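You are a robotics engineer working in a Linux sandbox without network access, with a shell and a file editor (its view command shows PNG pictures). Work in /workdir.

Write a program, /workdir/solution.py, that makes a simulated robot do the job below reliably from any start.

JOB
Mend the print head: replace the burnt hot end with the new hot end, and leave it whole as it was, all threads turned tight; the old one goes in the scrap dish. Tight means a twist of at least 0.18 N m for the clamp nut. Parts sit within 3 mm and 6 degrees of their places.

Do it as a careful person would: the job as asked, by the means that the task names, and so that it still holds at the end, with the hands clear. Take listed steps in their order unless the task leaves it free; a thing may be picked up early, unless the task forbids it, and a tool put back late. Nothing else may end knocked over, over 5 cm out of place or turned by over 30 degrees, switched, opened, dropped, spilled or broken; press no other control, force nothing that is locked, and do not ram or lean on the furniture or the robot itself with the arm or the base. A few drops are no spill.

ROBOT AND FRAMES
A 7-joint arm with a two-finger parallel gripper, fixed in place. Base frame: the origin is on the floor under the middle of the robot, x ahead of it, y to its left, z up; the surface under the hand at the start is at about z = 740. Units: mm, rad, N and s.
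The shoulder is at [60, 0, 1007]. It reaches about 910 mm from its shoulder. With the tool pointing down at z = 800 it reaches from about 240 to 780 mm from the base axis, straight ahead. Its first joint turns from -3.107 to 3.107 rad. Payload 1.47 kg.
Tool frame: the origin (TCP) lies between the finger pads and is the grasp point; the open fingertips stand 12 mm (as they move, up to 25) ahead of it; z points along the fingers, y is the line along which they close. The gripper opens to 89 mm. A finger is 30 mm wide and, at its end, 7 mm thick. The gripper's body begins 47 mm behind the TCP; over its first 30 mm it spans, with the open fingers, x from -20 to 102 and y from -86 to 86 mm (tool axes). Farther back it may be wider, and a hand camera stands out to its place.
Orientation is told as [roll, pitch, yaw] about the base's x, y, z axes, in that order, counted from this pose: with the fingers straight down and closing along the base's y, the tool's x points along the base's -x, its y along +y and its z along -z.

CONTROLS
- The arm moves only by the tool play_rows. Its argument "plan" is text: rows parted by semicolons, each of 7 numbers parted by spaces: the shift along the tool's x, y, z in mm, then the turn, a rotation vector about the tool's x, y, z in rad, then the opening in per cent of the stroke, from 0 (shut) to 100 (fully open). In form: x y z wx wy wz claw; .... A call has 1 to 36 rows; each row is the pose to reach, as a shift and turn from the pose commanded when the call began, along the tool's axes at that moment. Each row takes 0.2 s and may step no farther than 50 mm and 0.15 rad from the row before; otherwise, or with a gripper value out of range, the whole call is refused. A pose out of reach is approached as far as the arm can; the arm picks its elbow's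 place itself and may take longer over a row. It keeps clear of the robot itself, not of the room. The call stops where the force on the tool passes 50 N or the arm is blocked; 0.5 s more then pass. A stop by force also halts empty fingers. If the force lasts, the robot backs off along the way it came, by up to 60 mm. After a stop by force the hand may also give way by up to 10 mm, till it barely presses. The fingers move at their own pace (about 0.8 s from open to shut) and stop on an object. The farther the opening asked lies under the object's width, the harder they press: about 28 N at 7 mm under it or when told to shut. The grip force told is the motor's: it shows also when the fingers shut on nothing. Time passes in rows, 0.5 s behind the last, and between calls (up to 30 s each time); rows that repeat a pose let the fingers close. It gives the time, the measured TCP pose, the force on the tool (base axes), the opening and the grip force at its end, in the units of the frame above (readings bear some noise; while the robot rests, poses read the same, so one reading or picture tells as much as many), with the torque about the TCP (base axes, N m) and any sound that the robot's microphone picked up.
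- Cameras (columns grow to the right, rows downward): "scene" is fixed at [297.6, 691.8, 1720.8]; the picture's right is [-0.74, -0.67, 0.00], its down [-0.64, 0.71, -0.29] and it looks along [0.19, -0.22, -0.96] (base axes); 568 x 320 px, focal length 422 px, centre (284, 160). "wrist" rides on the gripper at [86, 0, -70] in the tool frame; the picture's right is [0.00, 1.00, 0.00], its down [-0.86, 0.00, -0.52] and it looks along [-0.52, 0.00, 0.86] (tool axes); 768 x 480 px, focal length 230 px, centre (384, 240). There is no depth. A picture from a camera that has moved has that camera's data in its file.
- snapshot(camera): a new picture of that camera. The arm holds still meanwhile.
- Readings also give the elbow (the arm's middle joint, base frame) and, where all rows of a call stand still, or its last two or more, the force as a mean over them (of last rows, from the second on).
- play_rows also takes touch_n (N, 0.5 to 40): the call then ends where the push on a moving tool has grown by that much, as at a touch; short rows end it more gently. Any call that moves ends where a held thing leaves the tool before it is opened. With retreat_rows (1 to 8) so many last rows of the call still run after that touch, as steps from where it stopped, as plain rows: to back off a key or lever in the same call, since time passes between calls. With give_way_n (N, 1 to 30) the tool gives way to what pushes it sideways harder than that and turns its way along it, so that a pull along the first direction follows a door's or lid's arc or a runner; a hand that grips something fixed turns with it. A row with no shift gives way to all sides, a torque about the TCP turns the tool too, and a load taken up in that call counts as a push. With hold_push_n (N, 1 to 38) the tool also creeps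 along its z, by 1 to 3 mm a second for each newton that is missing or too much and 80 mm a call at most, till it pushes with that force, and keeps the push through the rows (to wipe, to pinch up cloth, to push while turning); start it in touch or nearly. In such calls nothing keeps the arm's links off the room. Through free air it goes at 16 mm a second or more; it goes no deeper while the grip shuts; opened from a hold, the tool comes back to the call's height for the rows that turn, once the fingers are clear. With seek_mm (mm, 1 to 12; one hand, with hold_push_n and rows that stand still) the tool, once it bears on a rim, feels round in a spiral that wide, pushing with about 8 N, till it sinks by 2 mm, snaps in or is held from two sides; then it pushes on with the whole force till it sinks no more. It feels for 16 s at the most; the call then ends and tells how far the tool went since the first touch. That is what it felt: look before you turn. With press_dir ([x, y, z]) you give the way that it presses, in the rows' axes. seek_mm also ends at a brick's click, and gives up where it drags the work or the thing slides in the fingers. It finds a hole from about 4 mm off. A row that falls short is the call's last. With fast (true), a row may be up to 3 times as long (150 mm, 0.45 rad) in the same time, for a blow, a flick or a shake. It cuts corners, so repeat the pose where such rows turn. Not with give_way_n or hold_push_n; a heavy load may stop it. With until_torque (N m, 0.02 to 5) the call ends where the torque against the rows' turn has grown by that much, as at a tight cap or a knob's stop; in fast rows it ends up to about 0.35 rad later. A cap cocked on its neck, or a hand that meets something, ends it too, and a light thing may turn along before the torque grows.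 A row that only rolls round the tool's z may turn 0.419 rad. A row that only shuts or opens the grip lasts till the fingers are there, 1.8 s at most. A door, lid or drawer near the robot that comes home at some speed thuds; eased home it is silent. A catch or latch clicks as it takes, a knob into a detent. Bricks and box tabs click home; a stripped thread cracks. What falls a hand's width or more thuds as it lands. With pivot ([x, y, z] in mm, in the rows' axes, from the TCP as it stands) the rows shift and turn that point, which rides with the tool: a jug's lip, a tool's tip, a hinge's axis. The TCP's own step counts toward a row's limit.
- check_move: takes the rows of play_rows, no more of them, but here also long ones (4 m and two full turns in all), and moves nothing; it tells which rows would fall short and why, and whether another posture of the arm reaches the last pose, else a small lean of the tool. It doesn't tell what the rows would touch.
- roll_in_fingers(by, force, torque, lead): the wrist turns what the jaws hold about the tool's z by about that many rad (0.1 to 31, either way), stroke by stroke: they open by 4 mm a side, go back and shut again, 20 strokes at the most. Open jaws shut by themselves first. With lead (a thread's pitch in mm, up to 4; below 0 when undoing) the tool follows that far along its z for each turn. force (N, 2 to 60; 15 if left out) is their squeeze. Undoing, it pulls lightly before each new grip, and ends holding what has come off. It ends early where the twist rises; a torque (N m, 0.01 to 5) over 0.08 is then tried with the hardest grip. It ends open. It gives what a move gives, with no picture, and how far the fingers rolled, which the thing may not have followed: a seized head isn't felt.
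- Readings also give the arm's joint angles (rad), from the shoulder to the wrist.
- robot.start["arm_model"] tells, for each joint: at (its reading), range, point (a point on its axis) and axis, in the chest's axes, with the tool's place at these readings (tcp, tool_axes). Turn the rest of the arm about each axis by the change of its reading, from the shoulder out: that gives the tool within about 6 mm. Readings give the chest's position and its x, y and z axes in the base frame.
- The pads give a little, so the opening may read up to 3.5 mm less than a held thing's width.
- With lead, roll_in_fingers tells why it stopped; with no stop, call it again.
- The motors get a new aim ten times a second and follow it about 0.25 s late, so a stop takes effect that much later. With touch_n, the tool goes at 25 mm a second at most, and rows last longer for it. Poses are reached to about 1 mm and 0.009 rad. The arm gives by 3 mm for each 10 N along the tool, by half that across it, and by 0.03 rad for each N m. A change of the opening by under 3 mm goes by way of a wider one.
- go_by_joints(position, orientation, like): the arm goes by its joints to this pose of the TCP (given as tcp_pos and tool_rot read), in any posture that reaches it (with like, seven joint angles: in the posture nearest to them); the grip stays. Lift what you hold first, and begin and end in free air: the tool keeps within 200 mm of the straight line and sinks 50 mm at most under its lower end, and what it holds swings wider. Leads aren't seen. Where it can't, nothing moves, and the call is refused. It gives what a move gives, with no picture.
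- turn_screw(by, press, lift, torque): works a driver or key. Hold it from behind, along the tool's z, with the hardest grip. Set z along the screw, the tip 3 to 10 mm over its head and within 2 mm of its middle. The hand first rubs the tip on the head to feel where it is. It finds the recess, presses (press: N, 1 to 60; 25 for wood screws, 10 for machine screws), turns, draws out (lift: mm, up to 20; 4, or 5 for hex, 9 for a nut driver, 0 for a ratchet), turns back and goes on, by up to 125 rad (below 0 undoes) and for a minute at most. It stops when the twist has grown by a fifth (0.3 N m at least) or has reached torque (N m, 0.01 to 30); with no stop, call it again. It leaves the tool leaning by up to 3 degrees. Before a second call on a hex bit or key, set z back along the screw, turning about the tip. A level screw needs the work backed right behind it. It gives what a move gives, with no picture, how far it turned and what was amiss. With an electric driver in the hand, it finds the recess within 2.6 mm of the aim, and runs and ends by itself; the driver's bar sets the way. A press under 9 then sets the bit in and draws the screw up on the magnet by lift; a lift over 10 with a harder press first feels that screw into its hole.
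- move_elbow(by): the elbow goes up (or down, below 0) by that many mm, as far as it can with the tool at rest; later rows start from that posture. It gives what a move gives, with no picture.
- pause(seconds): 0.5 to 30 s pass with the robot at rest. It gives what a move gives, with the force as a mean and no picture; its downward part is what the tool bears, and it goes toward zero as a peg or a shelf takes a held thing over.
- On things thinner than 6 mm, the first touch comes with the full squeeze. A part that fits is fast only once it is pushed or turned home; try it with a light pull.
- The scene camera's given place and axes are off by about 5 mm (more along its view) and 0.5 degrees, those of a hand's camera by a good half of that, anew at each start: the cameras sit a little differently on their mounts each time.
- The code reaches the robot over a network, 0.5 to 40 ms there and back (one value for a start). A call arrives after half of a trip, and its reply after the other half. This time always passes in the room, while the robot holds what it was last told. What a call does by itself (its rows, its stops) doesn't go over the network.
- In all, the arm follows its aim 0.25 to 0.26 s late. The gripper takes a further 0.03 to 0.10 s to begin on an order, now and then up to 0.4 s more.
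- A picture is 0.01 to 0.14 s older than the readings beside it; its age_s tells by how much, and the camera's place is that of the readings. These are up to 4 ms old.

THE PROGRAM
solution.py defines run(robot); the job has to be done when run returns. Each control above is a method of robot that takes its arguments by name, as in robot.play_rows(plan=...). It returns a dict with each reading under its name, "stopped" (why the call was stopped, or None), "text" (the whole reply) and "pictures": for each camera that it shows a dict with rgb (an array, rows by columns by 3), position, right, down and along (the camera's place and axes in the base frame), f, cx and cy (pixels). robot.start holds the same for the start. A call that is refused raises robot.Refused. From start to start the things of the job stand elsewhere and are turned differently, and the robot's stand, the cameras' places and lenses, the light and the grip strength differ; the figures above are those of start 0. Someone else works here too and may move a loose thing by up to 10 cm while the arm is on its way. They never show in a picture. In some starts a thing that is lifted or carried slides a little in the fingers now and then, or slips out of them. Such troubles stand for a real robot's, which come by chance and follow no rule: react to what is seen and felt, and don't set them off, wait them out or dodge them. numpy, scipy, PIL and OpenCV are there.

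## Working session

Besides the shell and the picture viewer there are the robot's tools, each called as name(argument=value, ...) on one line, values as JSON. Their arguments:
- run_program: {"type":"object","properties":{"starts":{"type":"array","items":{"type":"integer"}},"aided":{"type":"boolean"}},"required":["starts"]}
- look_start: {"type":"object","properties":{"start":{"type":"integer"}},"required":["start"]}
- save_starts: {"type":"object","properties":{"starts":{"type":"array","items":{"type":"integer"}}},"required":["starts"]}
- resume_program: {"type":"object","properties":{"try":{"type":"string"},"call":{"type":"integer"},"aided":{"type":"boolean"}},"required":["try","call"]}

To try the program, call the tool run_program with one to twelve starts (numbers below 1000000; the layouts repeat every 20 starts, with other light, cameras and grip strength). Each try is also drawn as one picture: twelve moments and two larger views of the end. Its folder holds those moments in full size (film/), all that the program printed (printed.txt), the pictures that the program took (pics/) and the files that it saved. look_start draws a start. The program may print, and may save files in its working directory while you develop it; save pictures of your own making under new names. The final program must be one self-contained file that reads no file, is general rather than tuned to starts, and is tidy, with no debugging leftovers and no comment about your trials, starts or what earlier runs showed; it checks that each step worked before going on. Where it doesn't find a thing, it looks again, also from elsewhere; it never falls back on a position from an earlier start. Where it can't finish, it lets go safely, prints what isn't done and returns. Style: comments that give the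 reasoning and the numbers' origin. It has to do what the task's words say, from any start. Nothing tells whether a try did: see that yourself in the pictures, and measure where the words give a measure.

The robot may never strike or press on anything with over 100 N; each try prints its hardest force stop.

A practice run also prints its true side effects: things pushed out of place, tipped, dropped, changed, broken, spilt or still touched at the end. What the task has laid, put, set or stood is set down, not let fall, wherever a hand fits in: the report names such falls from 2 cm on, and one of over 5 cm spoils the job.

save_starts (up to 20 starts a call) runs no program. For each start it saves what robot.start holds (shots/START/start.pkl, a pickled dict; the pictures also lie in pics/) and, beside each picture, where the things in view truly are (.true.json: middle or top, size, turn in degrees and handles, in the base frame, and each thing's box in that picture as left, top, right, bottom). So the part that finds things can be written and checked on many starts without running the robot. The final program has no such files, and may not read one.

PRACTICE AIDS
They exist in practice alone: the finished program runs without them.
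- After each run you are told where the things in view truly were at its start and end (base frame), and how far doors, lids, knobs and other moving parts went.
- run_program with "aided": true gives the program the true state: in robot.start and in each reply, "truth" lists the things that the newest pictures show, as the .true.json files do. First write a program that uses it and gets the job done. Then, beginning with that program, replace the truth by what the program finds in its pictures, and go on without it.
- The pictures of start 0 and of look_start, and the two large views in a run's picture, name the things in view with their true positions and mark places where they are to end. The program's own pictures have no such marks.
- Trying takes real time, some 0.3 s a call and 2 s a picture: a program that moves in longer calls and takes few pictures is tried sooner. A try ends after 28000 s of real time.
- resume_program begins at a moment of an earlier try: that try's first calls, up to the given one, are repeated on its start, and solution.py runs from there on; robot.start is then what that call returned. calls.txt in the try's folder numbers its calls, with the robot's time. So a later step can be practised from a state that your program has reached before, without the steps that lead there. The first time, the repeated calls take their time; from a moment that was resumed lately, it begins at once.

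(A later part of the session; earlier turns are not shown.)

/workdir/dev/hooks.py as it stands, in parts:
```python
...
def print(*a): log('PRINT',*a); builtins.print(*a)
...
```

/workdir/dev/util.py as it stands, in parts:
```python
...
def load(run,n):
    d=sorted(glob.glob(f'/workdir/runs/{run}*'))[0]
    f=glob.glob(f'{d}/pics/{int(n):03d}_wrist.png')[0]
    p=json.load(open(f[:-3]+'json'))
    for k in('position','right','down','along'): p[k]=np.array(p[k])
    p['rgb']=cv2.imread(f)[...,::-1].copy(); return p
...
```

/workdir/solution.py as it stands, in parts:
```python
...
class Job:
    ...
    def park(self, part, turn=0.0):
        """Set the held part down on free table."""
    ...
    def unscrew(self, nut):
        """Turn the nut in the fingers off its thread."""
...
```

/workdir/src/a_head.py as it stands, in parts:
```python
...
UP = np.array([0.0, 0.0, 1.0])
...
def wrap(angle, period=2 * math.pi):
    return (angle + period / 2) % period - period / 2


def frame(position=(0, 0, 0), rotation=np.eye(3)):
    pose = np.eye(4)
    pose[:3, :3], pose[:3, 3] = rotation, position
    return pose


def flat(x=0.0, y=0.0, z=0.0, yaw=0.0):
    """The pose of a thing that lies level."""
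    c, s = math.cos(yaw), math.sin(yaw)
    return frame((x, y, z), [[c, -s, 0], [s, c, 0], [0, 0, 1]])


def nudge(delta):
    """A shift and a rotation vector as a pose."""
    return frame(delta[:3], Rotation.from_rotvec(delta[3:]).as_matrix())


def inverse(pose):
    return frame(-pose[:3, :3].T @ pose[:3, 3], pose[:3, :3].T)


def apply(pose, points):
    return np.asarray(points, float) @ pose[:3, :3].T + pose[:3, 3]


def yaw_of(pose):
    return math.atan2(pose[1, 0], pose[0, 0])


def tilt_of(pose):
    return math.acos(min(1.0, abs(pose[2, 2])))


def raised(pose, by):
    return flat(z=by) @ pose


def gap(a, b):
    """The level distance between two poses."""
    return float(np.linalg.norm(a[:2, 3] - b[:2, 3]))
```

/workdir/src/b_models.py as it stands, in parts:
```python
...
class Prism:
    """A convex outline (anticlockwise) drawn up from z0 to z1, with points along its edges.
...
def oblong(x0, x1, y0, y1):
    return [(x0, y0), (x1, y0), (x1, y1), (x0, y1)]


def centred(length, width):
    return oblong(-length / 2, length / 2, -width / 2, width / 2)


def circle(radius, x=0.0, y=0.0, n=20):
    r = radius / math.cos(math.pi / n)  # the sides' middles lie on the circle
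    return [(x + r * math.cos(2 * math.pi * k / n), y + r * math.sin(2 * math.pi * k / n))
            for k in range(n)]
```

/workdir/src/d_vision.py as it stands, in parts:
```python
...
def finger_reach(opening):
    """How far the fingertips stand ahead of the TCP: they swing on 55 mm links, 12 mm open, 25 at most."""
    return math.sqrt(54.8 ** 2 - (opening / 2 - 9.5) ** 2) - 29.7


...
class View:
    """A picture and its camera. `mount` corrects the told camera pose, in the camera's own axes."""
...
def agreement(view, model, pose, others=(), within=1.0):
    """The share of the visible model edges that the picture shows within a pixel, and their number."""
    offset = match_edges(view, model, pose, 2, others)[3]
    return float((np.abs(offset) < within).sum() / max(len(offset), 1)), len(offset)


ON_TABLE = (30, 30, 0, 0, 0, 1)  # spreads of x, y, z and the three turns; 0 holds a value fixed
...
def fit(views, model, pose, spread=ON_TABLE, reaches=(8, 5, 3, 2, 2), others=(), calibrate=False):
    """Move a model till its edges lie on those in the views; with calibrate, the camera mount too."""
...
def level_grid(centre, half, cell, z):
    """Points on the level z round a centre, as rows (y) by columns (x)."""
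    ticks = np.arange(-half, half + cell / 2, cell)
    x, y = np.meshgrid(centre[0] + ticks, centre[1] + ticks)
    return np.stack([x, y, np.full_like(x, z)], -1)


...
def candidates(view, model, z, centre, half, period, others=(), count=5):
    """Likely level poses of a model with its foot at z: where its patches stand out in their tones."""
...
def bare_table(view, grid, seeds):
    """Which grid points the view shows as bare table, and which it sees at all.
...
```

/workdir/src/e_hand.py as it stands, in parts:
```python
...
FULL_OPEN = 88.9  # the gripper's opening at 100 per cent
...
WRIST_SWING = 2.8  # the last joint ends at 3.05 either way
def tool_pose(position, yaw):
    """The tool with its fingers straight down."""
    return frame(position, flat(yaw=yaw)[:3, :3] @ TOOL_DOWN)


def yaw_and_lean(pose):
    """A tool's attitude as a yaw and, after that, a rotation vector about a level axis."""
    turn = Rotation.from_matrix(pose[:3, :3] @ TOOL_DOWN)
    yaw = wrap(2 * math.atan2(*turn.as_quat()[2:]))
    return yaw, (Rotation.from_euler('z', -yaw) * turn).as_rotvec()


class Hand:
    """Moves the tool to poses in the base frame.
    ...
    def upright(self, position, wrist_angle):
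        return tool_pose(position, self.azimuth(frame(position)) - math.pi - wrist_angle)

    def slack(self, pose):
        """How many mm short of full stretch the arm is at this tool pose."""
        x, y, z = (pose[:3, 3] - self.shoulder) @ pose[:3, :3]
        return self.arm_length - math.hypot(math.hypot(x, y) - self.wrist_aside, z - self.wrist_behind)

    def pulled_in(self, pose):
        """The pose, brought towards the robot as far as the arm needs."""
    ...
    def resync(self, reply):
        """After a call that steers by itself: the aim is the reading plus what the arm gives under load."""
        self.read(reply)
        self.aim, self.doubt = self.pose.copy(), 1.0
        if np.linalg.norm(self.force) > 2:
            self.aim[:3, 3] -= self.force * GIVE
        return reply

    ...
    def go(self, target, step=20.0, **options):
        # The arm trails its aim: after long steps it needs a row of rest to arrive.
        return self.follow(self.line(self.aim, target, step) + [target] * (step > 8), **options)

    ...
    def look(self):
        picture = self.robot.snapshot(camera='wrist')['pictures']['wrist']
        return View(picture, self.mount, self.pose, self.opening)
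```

View /tmp/m.png

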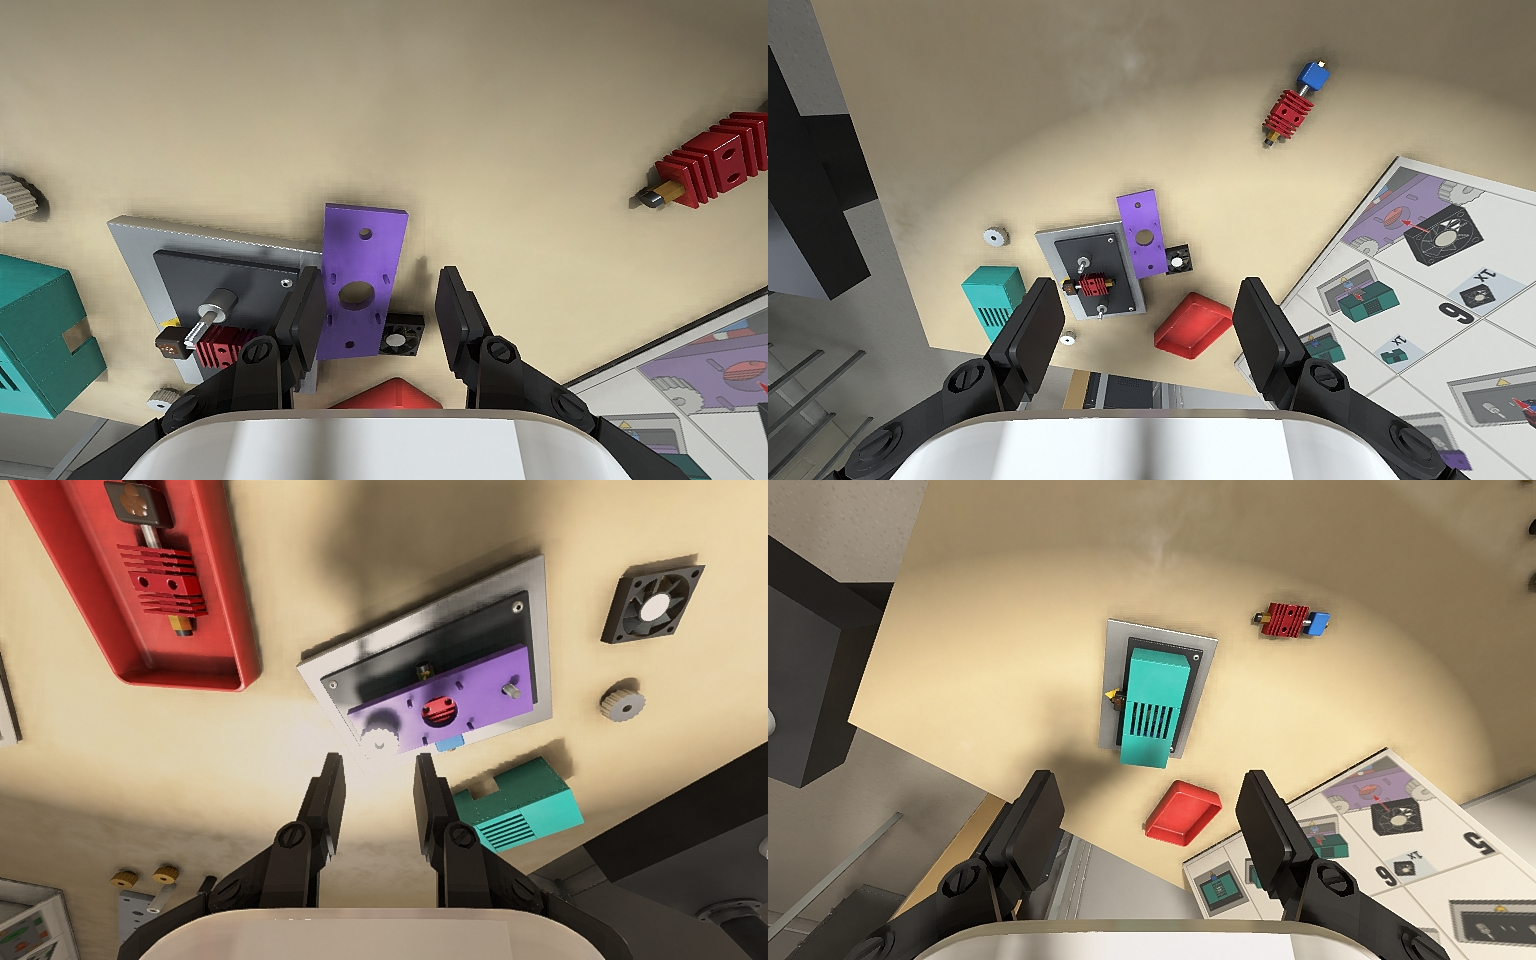

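```bash
cd /workdir && grep -c "heard: snap" runs/018*/log.txt | tr '\n' ' '; grep -h "heard" runs/018*/log.txt | sed 's/.*heard/heard/' | cut -c1-40 | sort | uniq -c; python3 - <<'E'
import pickle
s=pickle.load(open('/workdir/shots/0/start.pkl','rb')); print([k for k in s])
E
cp -r src /tmp/src_018
cat > src/c_parts.py <<'E'
# The things of the job, measured in close pictures. Each frame has its origin
# in the middle of the thing's foot; the first prism is the one that is gripped.
# Sizes are those of the visible edges, which rounded corners put a little inside.
STUD_X = 44.0
STAND = [
    Prism(oblong(-71.5, 71.5, -35.5, 45.5), 12, 17.5, 'dark', step=3),  # the carriage plate
    Prism([(0, -57), (10.8, -40.2), (-10.8, -40.2)], 12, 12, 'yellow', mark=True),  # warning sign
    Prism(centred(168.5, 118.4), 0, 12, 'steel', mark=True, solid=True, step=5),  # base
    *[Prism(circle(7.9, x), 18, 31.5, 'light', mark=True, solid=True) for x in (-STUD_X, STUD_X)],  # posts
    *[Prism(circle(3, x, n=6), 32, 51, None) for x in (-STUD_X, STUD_X)],  # studs
    *[Prism(circle(2, x, n=4), 18, 27, None) for x in (-8, 8)]]  # the hot end's pins
COWL = [Prism(centred(126.5, 55.2), 0, 41.9, 'teal', step=3)]
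BAR = [Prism(centred(115.6, 45.6), 0, 8, 'purple'),
       *[Prism(circle(1.6, x, y, n=4), 8, 16, None) for x in (-16, 16) for y in (-16, 16)]]  # the fan's pins
FAN = [Prism(centred(39.8, 39.8), 0, 10, 'dark'), Prism(circle(8.1), 10, 10, 'light', mark=True)]
NUT = [Prism(circle(12.9, n=36), 0, 14, 'steel', mark=True, solid=True),
       Prism(circle(3.3, n=14), 14, 14, 'dark', mark=True)]


def hot_end(block_tone):
    """Heat sink, its two holes, heater block, and the tube that runs through it all."""
    return [Prism(centred(29.2, 33.6), 0, 14, 'red'),
            *[Prism(circle(2.3, x, n=10), 14, 14, 'dark', mark=True) for x in (-8, 8)],
            Prism(oblong(-10.4, 10.4, -42.3, -27.5), 2, 12.5, block_tone),
            Prism(oblong(-3, 3, -49.5, 29.5), 4, 10, None)]


NEW_HOT_END, BURNT_HOT_END = hot_end('blue'), hot_end('dark')
DISH = [Prism(centred(122, 82), 0, 28, 'red', solid=False, step=4),  # outline, floor, walls
        Prism(centred(118, 78), 0, 4, None),
        *[Prism(oblong(x - 1.5, x + 1.5, -39, 39), 0, 28, None) for x in (-58.5, 58.5)],
        *[Prism(oblong(-59, 59, y - 1.5, y + 1.5), 0, 28, None) for y in (-38.5, 38.5)]]
# How the stand looks from afar with the cowl on it, and with the clamp bar on top.
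HEAD = [Prism(centred(126.5, 55.2), 18, 59.9, 'teal', step=3), *STAND[:3]]
OPEN_HEAD = [Prism(centred(115.6, 45.6), 32, 40, 'purple', step=3), *STAND[:3]]


E
cat > src/f_job.py <<'E'

# -------------------------------------------------------------------- the job

TABLE_Z = 740.0  # from the robot's description
CARRY = 110.0  # the TCP's height in flight: the head is 60 high, and a held cowl hangs 38 below the TCP
LOOKOUT = 320.0  # clear of the leaflets, which stand 265 high
SURE = 0.5  # the share of its edges that a thing must show to count as seen
LEDGES = (0, 12, 20, 32, 44)  # heights at which a fallen part may lie: table, base, plate, hot end, bar
THREAD = 5.8  # a nut's height over its seat where the thread begins, at 1 mm a turn
TWIST = 0.36  # N m: twice the 0.18 asked, since a turn ends on a peak of the twist, not on its mean


class Stuck(Exception):
    """The job can't go on."""


class Mishap(Exception):
    """A step went wrong, but may be begun again once the `lost` things are found."""

    def __init__(self, text, *lost):
        super().__init__(text)
        self.lost = lost


class Thing:
    """Something to be found. It looks the same again after turning by `period` (0: it is round)."""

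    def __init__(self, name, model, period):
        self.name, self.model, self.period = name, model, period
        self.pose = None  # where it was last seen
        self.fitted = False


class Part(Thing):
    """A part of the head.

    seat: its pose in the stand's frame. entry: its height over the seat where
    it first meets its pins. width, turn, tip: the fingers' opening on it, the
    tool's yaw from its own, and the fingertips' height over its foot.
    room: the radius of table that it and the fingers need.
    """

    def __init__(self, name, model, period, seat, entry, width, turn, tip, room, fitted=True):
        super().__init__(name, model, period)
        self.seat, self.entry, self.room, self.fitted = seat, entry, room, fitted
        self.width, self.turn, self.tip, self.height = width, turn, tip, model[0].top
        self.misses = 0  # grips that failed since it was last set down


class Scene:
    """What is known of the things on the table, and the ways of looking for them."""

    def __init__(self, robot):
        self.robot, self.hand = robot, Hand(robot)
        half = math.pi
        self.stand, self.dish = Thing('stand', STAND, 2 * half), Thing('scrap dish', DISH, half)
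        # The cowl must rise 36 to clear the nuts inside it.
        self.cowl = Part('cowl', COWL, half, flat(z=18), 36, 56, 0, 16, 82)
        self.fan = Part('fan', FAN, half / 2, flat(z=40), 8, 40, 0, 2, 50)
        self.nuts = [Part(f'{name} nut', NUT, 0, flat(x, z=40), 11, 26, 0, 3, 42)
                     for name, x in (('first', -STUD_X), ('second', STUD_X))]
        self.bar = Part('clamp bar', BAR, half, flat(z=32), 19, 46, 0, 2, 76)
        # With the fingertips any lower on a hot end, the knuckles would meet the studs.
        self.burnt, self.new = (
            Part(f'{name} hot end', model, 2 * half, flat(z=18), 9, 30, -half / 2, 7.5, 65, name == 'burnt')
            for name, model in (('burnt', BURNT_HOT_END), ('new', NEW_HOT_END)))
        self.things = [self.stand, self.dish, self.cowl, self.fan, *self.nuts, self.bar, self.burnt, self.new]
        self.held = None  # the part in the fingers,
        self.grasp = None  # its pose in the tool's frame,
        self.pinched = None  # and the opening that it leaves
        self.grid = self.free = None  # a map of the bare table round the stand

    def place_of(self, thing):
        if thing is self.held:
            return self.hand.pose @ self.grasp
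        return self.stand.pose @ thing.seat if thing.fitted else thing.pose

    def others(self, thing):
        """All else whose place is known, as things that may hide it or be in the way."""
        return [(other.model, self.place_of(other)) for other in self.things
                if other is not thing and self.place_of(other) is not None]

    def on_table(self, part):
        return not part.fitted and part.pose[2, 3] == TABLE_Z and tilt_of(part.pose) < 0.01

    def in_dish(self, part):
        """Whether the part is down in the dish, which is 114 by 74 inside."""
        x, y, z = apply(inverse(self.dish.pose) @ self.place_of(part), part.model[0].corners).T
        return np.abs(x).max() < 60 and np.abs(y).max() < 40 and z.min() < 9

    # ----------------------------------------------------------------- moving

    def check_hold(self):
        if self.held and self.hand.opening < self.pinched - 6:
            part = self.held
            part.pose, self.held = self.place_of(part), None
            raise Mishap(f'the {part.name} slipped out of the fingers', part)

    def feel(self, target, step=5.0, touch=4.0):
        """Go straight to the target, ready to stop; true if something was touched on the way."""
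        stopped = self.hand.go(target, step, touch_n=touch)['stopped']
        self.check_hold()
        return bool(stopped)

    def fly(self, target, opening=None):
        """Go up, across and down to a pose in free air."""
        hand, target, level = self.hand, self.hand.pulled_in(target), TABLE_Z + CARRY
        if self.held:  # a part held aslant hangs lower
            lowest = apply(self.place_of(self.held), self.held.model[0].corners)[:, 2].min()
            level = max(level, TABLE_Z + 68 + hand.pose[2, 3] - lowest)
        turn = Rotation.from_matrix(target[:3, :3] @ hand.aim[:3, :3].T).magnitude()
        if gap(hand.aim, target) > 12 or turn > 0.2 or opening not in (None, hand.asked):
            stopped = hand.fly(target, level, opening)['stopped']
            self.check_hold()
            if stopped:
                raise Mishap(f'the arm was stopped in flight: {stopped}')
        if target[2, 3] > min(TABLE_Z + CARRY - 10, hand.aim[2, 3]):
            if np.linalg.norm(target[:3, 3] - hand.aim[:3, 3]) > 4:
                hand.go(target, 35)
                self.check_hold()
        elif self.feel(target):
            raise Mishap('something is in the way', self.stand, self.dish)

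    def look_from(self, pose, opening=None):
        self.fly(pose, opening)
        return self.hand.look()

    # ---------------------------------------------------------- the first look

    def survey(self):
        """Find the head, true up the hand camera on it, map the table, and find the loose things."""
        hand = self.hand
        view = View(self.robot.start['pictures']['wrist'], hand.mount, hand.pose, hand.opening)
        # The start's elbow may be swung aside; with it up, wrist_angle holds.
        high = hand.pulled_in(hand.upright([*hand.pose[:2, 3], TABLE_Z + LOOKOUT], -math.pi / 2))
        hand.resync(self.robot.go_by_joints(
            position=high[:3, 3].tolist(), orientation=[0.0, 0.0, yaw_and_lean(high)[0]],
            like=[hand.azimuth(high), 0.2, 0.0, 1.5, 0.0, 1.3, -math.pi / 2]))
        for lookout in [*self.lookouts()] * 2:
            head = self.spot_stand(view, view.pose, 650)
            if head is not None and self.study_head(head):
                return
            view = self.look_from(lookout)
        raise Stuck('the print head is nowhere to be seen')

    def lookouts(self):
        """High poses from which, taken together, the camera sees all that the arm can reach."""
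        for azimuth in (0.2, 0.9, -0.5):
            for wrist_angle in (-math.pi / 2, math.pi / 2):
                position = self.hand.shoulder + 520 * np.array([math.cos(azimuth), math.sin(azimuth), 0])
                yield self.hand.upright([*position[:2], TABLE_Z + LOOKOUT], wrist_angle)

    def stand_model(self):
        return HEAD if self.cowl.fitted else OPEN_HEAD if self.bar.fitted else STAND

    def spot_stand(self, view, centre, half):
        """The stand's likeliest pose in one view, going by its topmost big part; None if there is none."""
        model, best, most = self.stand_model(), None, 0.35
        for guess in candidates(view, model[:1], TABLE_Z, centre[:2, 3], half, math.pi, count=4):
            for turn in (0, math.pi):
                pose = fit([view], model, guess @ flat(yaw=turn), reaches=(6, 4, 3, 2))
                share, count = agreement([view], model, pose)
                if share > most and count > 60:
                    best, most = pose, share
        return best

    def study_head(self, head):
        """Look at the head from all round. False if it isn't there or moves meanwhile."""
        hand, views = self.hand, []
        # Two views from high up, 150 to either side: a drawing on the leaflet can't pass in both.
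        # Then three close ones. Turns, shifts and heights together tell the camera's mount.
        for height, wrist_angle, aside in ((LOOKOUT, -1.57, 150), (LOOKOUT, 1.57, 150), (CARRY + 20, 1.57, 0),
                                           (CARRY + 20, 0.0, -30), (CARRY + 20, -1.57, 30)):
            view = self.look_from(hand.upright(head[:3, 3] + height * UP, wrist_angle) @ flat(aside), FULL_OPEN)
            fits = [fit([view], HEAD, head @ flat(yaw=turn), (30, 30, 5, 0, 0, 1), (12, 8, 5, 3, 2, 2))
                    for turn in ((0,) if len(views) > 2 else (0, math.pi))]
            seen = max(fits, key=lambda pose: agreement([view], HEAD, pose, within=1.5)[0])
            if agreement([view], HEAD, seen, within=1.5)[0] < 0.45 or gap(seen, head) > 25:
                return False
            head = laid(seen, TABLE_Z)
            views.append(view)
        head = fit(views, HEAD, head, reaches=(10, 8, 5, 3, 2, 2), calibrate=True)
        if min(agreement([view], HEAD, head)[0] for view in views) < 0.4:
            return False
        hand.mount = inverse(views[0].told) @ views[0].pose
        self.stand.pose = head
        self.grid = level_grid(head[:2, 3], 440, 4, TABLE_Z)
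        self.free = np.zeros(self.grid.shape[:2], bool)
        for view in views[:2]:
            self.map_table(view)
        for thing in (self.dish, self.new):
            if not any(self.pick_out(view, thing, head) for view in views[:2]):
                self.search(thing)
        return True

    def map_table(self, view):
        """Enter what this view shows of the table; the ring round the stand tells what table looks like."""
        distance = np.linalg.norm(self.grid[..., :2] - self.stand.pose[:2, 3], axis=-1)
        ring = (distance > 105) & (distance < 150)
        bare, seen = bare_table(view, self.grid, ring)
        if seen[ring].mean() > 0.3:
            self.free[seen] = bare[seen]

    def bare_share(self, pose, inner, outer):
        """How much of a ring round this pose is bare table."""
        distance = np.linalg.norm(self.grid[..., :2] - pose[:2, 3], axis=-1)
        ring = (distance >= inner) & (distance < outer)
        return self.free[ring].mean() if ring.any() else 0.0

    # ---------------------------------------------------------- finding things

    def measure(self, view, thing, spread=ON_TABLE, least=SURE):
        """The thing's pose near its supposed place, or None if the view doesn't show it there."""
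        others, guess, best = self.others(thing), self.place_of(thing), None
        for x, y in ((0, 0), (5, 0), (-5, 0), (0, 5), (0, -5)):  # ribs and fins can trap a fit
            pose = fit([view], thing.model, guess @ flat(x, y), spread, others=others)
            share, count = agreement([view], thing.model, pose, others)
            if share > least and count >= 12:
                best, least = pose, share
            if least > 0.8:
                break
        return best

    def remeasure(self, view, thing):
        """Take a loose thing's pose from this view. Returns how far it has moved, endless if it isn't there."""
        pose = self.measure(view, thing)
        if pose is None:
            return math.inf
        shift, thing.pose = gap(pose, thing.pose), pose
        return shift

    def best_match(self, views, thing, guesses, spread):
        """The pose that fits best of those reached from the guesses, or None."""
        others, best, most = self.others(thing), None, SURE
        alike = [self.place_of(other) for other in self.things if other is not thing
                 and other.model[0].tone == thing.model[0].tone and other is not self.dish
                 and other is not self.stand and self.place_of(other) is not None]
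        for guess in guesses:
            pose = fit(views, thing.model, guess, spread, (10, 6, 4, 3, 2, 2), others)
            share, count = agreement(views, thing.model, pose, others)
            taken = any(np.linalg.norm(pose[:3, 3] - other[:3, 3]) < 12 for other in alike)
            if share > most and count >= 16 * len(views) and not taken:
                best, most = pose, share
        if best is not None and thing.period and self.place_of(thing) is not None:
            turn = yaw_of(self.place_of(thing)) - yaw_of(best)  # of its like turns, the one it had before
            best = best @ flat(yaw=turn - wrap(turn, thing.period))
        return best

    def pick_out(self, view, thing, centre):
        """Seek the thing on the table in one view from afar; true if it is found."""
        if thing is self.stand:
            pose = self.spot_stand(view, thing.pose, 200)
        else:
            size = np.abs(np.vstack([prism.outline for prism in thing.model])).max()
            guesses = candidates(view, thing.model, TABLE_Z, centre[:2, 3], 440, thing.period, self.others(thing), 8)
            # The leaflet's drawings have no table round them.
            pose = self.best_match([view], thing, [
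                guess for guess in guesses if self.bare_share(guess, size + 10, size + 40) > 0.25], ON_TABLE)
        if pose is not None:
            thing.pose, thing.fitted = pose, False
        return pose is not None

    def look_round(self, thing):
        """Seek the thing from three sides of its supposed place; true if it is found.

        Glare or a finger spoils only one of the views, and together they tell
        how high and how aslant a fallen part lies.
        """
        hand, centre = self.hand, self.place_of(thing)
        # From the far side the camera stays nearly overhead, away from the leaflet.
        sides = sorted(((-2.0, 30), (0.0, -20), (2.0, 30)), reverse=hand.wrist > 0)
        views = [self.look_from(hand.upright([*centre[:2, 3], TABLE_Z + 150], wrist_angle) @ flat(aside), FULL_OPEN)
                 for wrist_angle, aside in sides]
        model = self.stand_model()
        stand = fit(views, model, self.stand.pose)
        if agreement(views, model, stand)[0] < 0.6:
            spotted = (self.spot_stand(view, self.stand.pose, 200) for view in views)
            stand = max([stand, *(fit(views, model, pose) for pose in spotted if pose is not None)],
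                        key=lambda pose: agreement(views, model, pose)[0])
        share, count = agreement(views, model, stand)
        if share > SURE and count > 150:
            self.stand.pose = stand
        if thing is self.stand:
            return share > SURE
        loose = thing is not self.dish
        guesses = [guess for level in LEDGES[:None if loose else 1] for view in views for guess in candidates(
            view, thing.model, TABLE_Z + level, centre[:2, 3], 170, thing.period, self.others(thing), 2)]
        if loose:
            guesses += [self.stand.pose @ thing.seat, raised(self.stand.pose @ thing.seat, thing.entry)]
        pose = self.best_match(views, thing, guesses, ANY_WAY if loose else ON_TABLE)
        if pose is not None:
            thing.pose = pose
            if loose:
                self.sort_out(thing)
        return pose is not None

    def sort_out(self, part):
        """Tell from a part's pose whether it is in its seat or flat on the table; else it lies astray."""
        pose, seat, corners = part.pose, self.stand.pose @ part.seat, part.model[0].corners

        def near(other):
            return np.linalg.norm(apply(pose, corners) - apply(other, corners), axis=1).max() < 3.5

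        if part in self.nuts:  # it sits at any turn, and anywhere along the thread
            seat = flat(*seat[:2, 3], np.clip(pose[2, 3], seat[2, 3], seat[2, 3] + THREAD), yaw_of(pose))
        part.fitted = near(seat)
        if near(laid(pose, TABLE_Z)):
            part.pose = laid(pose, TABLE_Z)

    def search(self, thing):
        """Find a thing that isn't where it should be: first round that place, then from all the lookouts."""
        if self.place_of(thing) is not None and self.look_round(thing):
            return
        for lookout in self.lookouts():
            view = self.look_from(lookout, FULL_OPEN)
            self.map_table(view)
            if self.pick_out(view, thing, view.pose) and self.look_round(thing):
                return
        raise Stuck(f'the {thing.name} is nowhere to be seen')

    def confirm(self, part):
        """See that a part just let go lies where it was put; else find out where it does."""
        view = self.hand.look()
        if part.fitted:
            self.remeasure(view, self.stand)
            seen = self.measure(view, part)
            there = seen is not None and gap(seen, self.place_of(part)) < 2
        else:
            there = self.remeasure(view, part) < 6
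        if not there:
            self.search(part)


class Job(Scene):
    """The handling of the parts."""

    # ------------------------------------------------------------- picking up

    def upright_grip(self, part):
        """The tool's pose for a grip that also serves at the part's seat, or None if the arm has none."""
        hand, pose, seat = self.hand, self.place_of(part), self.stand.pose @ part.seat
        lift = part.tip + finger_reach(part.width)
        if not part.period:
            # A nut on its stud is held 5.8 higher: there the fingers turn above the fan's pins.
            grips = [hand.upright(pose[:3, 3] + (lift + THREAD * part.fitted) * UP, -math.pi / 2)]
        else:
            grips = []
            for turn in (part.turn, part.turn + math.pi):
                here, there = (tool_pose(p[:3, 3] + lift * UP, yaw_of(p) + turn) for p in (pose, seat))
                if max(abs(hand.wrist_angle(here)), abs(hand.wrist_angle(there))) < WRIST_SWING:
                    grips.append(here)
        grips = [grip for grip in grips if hand.slack(grip) > (1 if part.fitted else 8)]
        return grips[0] if grips else None

    def leaning_grip(self, part):
        """The tool's pose and the part's width there, for a part that lies too far off or awkwardly turned.

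        Leaning outwards about the line along which the fingers close adds reach
        and keeps both fingertips level, so that line must lie roughly across the
        way to the robot. The part may be 0.4 askew, as the pads square it; else a
        hot end is taken by its ends.
        """
        hand, pose = self.hand, part.pose
        outwards = hand.azimuth(pose) + math.pi  # the yaw that points the tool's x away from the robot
        askew = wrap(yaw_of(pose) + part.turn - outwards, min(part.period, math.pi)) if part.period else 0.0
        allowed = 0.4 if hand.slack(tool_pose(pose[:3, 3] + 30 * UP, 0)) < 8 else 0.0
        holds = [(pose[:3, 3], askew - np.clip(askew, -allowed, allowed), part.width, 0.7)]
        if part in (self.burnt, self.new):  # 79 from the nozzle to the tube's end
            holds.append((apply(pose, [0, -10, 0]), wrap(askew + math.pi / 2, math.pi), 79, 0.85))
        for centre, turn, width, most in holds:
            for lean in np.arange(0, most, 0.02):
                # The fingers' lowest corner, 15 from their middle, goes 2 over the table. The more
                # they lean, the nearer to the part's middle it must be for the pads to cover that.
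                corner = tool_pose(centre + 2 * UP, outwards + turn) @ flat(-15 * max(0, 1 - lean / 0.65))
                grip = corner @ nudge([0, 0, 0, 0, lean, 0]) @ flat(15, z=-finger_reach(width))
                if min(hand.slack(grip), hand.slack(raised(grip, 40))) > 8:
                    return grip, width
        raise Stuck(f'the {part.name} lies out of reach')

    def roomy_grip(self, part, relief):
        """For a part that lies aslant or hemmed in: the grip square to it where the fingers have most room.

        Each miss passes on to the next best. None if the arm reaches none of them.
        """
        hand, options = self.hand, []
        lift = finger_reach(part.width)
        for turn in part.turn + np.arange(0, 6.28, min(part.period, math.pi) or math.pi / 6):
            middle = part.pose @ tool_pose([0, 0, lift], turn)
            if abs(hand.wrist_angle(middle)) > WRIST_SWING:
                continue
            length = np.abs(part.model[0].outline @ flat(yaw=turn)[:2, 0]).max()
            # A camera over bare table is far from the leaflet.
            handy = 2 * self.bare_share(middle @ flat(90), 0, 60)
            for along in np.linspace(-1, 1, 2 * int(length / 18) + 1) * (length - 10) * (length > 18):
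                # The pads need 4 mm of the part's side; half a millimetre of room is worth more than depth.
                grips = [middle @ flat(along, z=-tip) for tip in np.arange(part.tip, part.height - 3.9, 1.5)]
                scores = [4 * min(relief.room(grip, part.width, part.width + 11), 1.5) - 0.4 * step
                          + handy - 0.04 * abs(along) for step, grip in enumerate(grips)]
                grip = grips[int(np.argmax(scores))]
                if hand.slack(raised(grip, 30)) > 4 and hand.slack(grip) > 4:
                    options.append((max(scores), grip))
        options.sort(key=lambda option: -option[0])
        return options[part.misses % len(options)][1] if options else None

    def grip_for(self, part):
        """The tool's pose, the part's width there, the opening to come with, and whether it is a final grip."""
        if part.fitted:
            grip = self.upright_grip(part)
            if grip is None:
                raise Stuck(f'the {part.name} is out of reach')
            return grip, part.width, part.width + 14, True
        relief = Relief(self.others(part), part.pose, TABLE_Z)
        if self.on_table(part) and not part.misses:
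            grip = self.upright_grip(part)
            if grip is not None and relief.room(grip, part.width, part.width + 14) > 1:
                return grip, part.width, part.width + 14, True
        grip = self.roomy_grip(part, relief)
        if grip is not None:
            return grip, part.width, part.width + 11, False
        grip, width = self.leaning_grip(part)
        return grip, width, min(FULL_OPEN, width + 30), False

    def hover(self, part):
        """Go to just above the part, wherever it has got to, and measure it from there."""
        doubted = False
        for _ in range(5):
            grip, _, opening, _ = self.grip_for(part)
            view = self.look_from(self.backed(part, grip, 22), opening)
            base = self.stand if part.fitted else part
            shift = self.remeasure(view, base)
            if shift < 12 and (not part.fitted or self.measure(view, part) is not None):
                return
            if doubted:  # the search found it just here, so only this view is poor
                return
            if not 12 <= shift < math.inf:
                before = self.place_of(part)
                self.search(base if shift == math.inf else part)
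                doubted = np.abs(self.place_of(part) - before).max() < 4
        raise Stuck(f'the {part.name} is never where it was just seen')

    def backed(self, part, grip, by):
        """The grip's pose, drawn back along the part's own upright till the fingertips are `by` over it."""
        return frame(self.place_of(part)[:3, 2] * (part.height - part.tip + by)) @ grip

    def take_hold(self, part):
        """Find the part and shut the fingers on it. True if that grip serves to fit it."""
        hand = self.hand
        self.hover(part)
        grip, width, opening, final = self.grip_for(part)
        self.fly(self.backed(part, grip, 8), opening)
        trouble = None
        if self.feel(grip) and hand.pose[2, 3] > grip[2, 3] + 3:
            trouble = f'the fingers met something beside the {part.name}'
        elif abs(hand.grip(max(0, width - 12))['opening'] - width + 0.5) > 3.5:
            trouble = f'the fingers did not get the {part.name}'
        elif not part.fitted:  # the pads have squared and centred it
            square = wrap(yaw_and_lean(hand.pose)[0] - yaw_of(part.pose) - part.turn, math.pi / 2)
            part.pose = part.pose @ flat(yaw=square * bool(part.period) * self.on_table(part))
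            centring = hand.pose[:3, 1] * apply(inverse(hand.pose), part.pose[:3, 3])[1] * (width == part.width)
            part.pose = flat(*-centring[:2]) @ part.pose
            final = self.remeasure(hand.look(), part) < math.inf or final
            final = final and self.grip_for(part)[3] and gap(part.pose, hand.pose) < 4
        if trouble:
            hand.grip(opening)
            part.misses += 1
            raise Mishap(trouble, part)
        self.grasp, self.pinched = inverse(hand.pose) @ self.place_of(part), hand.opening
        return final

    def lift(self, part):
        """Take the part and draw it off whatever it sits on. True if the grip serves to fit it."""
        hand = self.hand
        final = self.take_hold(part)
        on_pins, way = not self.on_table_or_fitted(part), self.place_of(part)[:3, 2]
        if part.fitted and part in self.nuts:
            self.unscrew(part)
        self.held, part.fitted = part, False
        if on_pins:
            hand.go(frame(way * (part.entry + 6)) @ hand.aim, 5)
            self.check_hold()
        return final

    def pick_up(self, part):
        """End with the part lifted, in a grip that serves to fit it."""
        for _ in range(4):
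            if self.lift(part):
                return
            self.park(part, turn=0.5)
        raise Stuck(f'the {part.name} can not be brought into a good grip')
E
```

```text
runs/018_start20/log.txt:1 runs/018_start21/log.txt:1 runs/018_start22/log.txt:0 runs/018_start24/log.txt:0 runs/018_start26/log.txt:0 runs/018_start27/log.txt:1 runs/018_start28/log.txt:1 runs/018_start30/log.txt:1 runs/018_start34/log.txt:1 runs/018_start35/log.txt:1 runs/018_start38/log.txt:1 runs/018_start39/log.txt:0      12 heard: pop
      1 heard: snap | stopped in row 3: it sank 
      1 heard: snap | stopped in row 8: touch
      6 heard: snap | stopped in row 9: touch
['stopped', 'text', 't', 'tcp_pos', 'tool_rot', 'contact_force', 'ft_torque', 'opening', 'grasp_force', 'joint angles', 'elbow', 'chest position', 'chest axes', 'pictures', 'arm_model']
```

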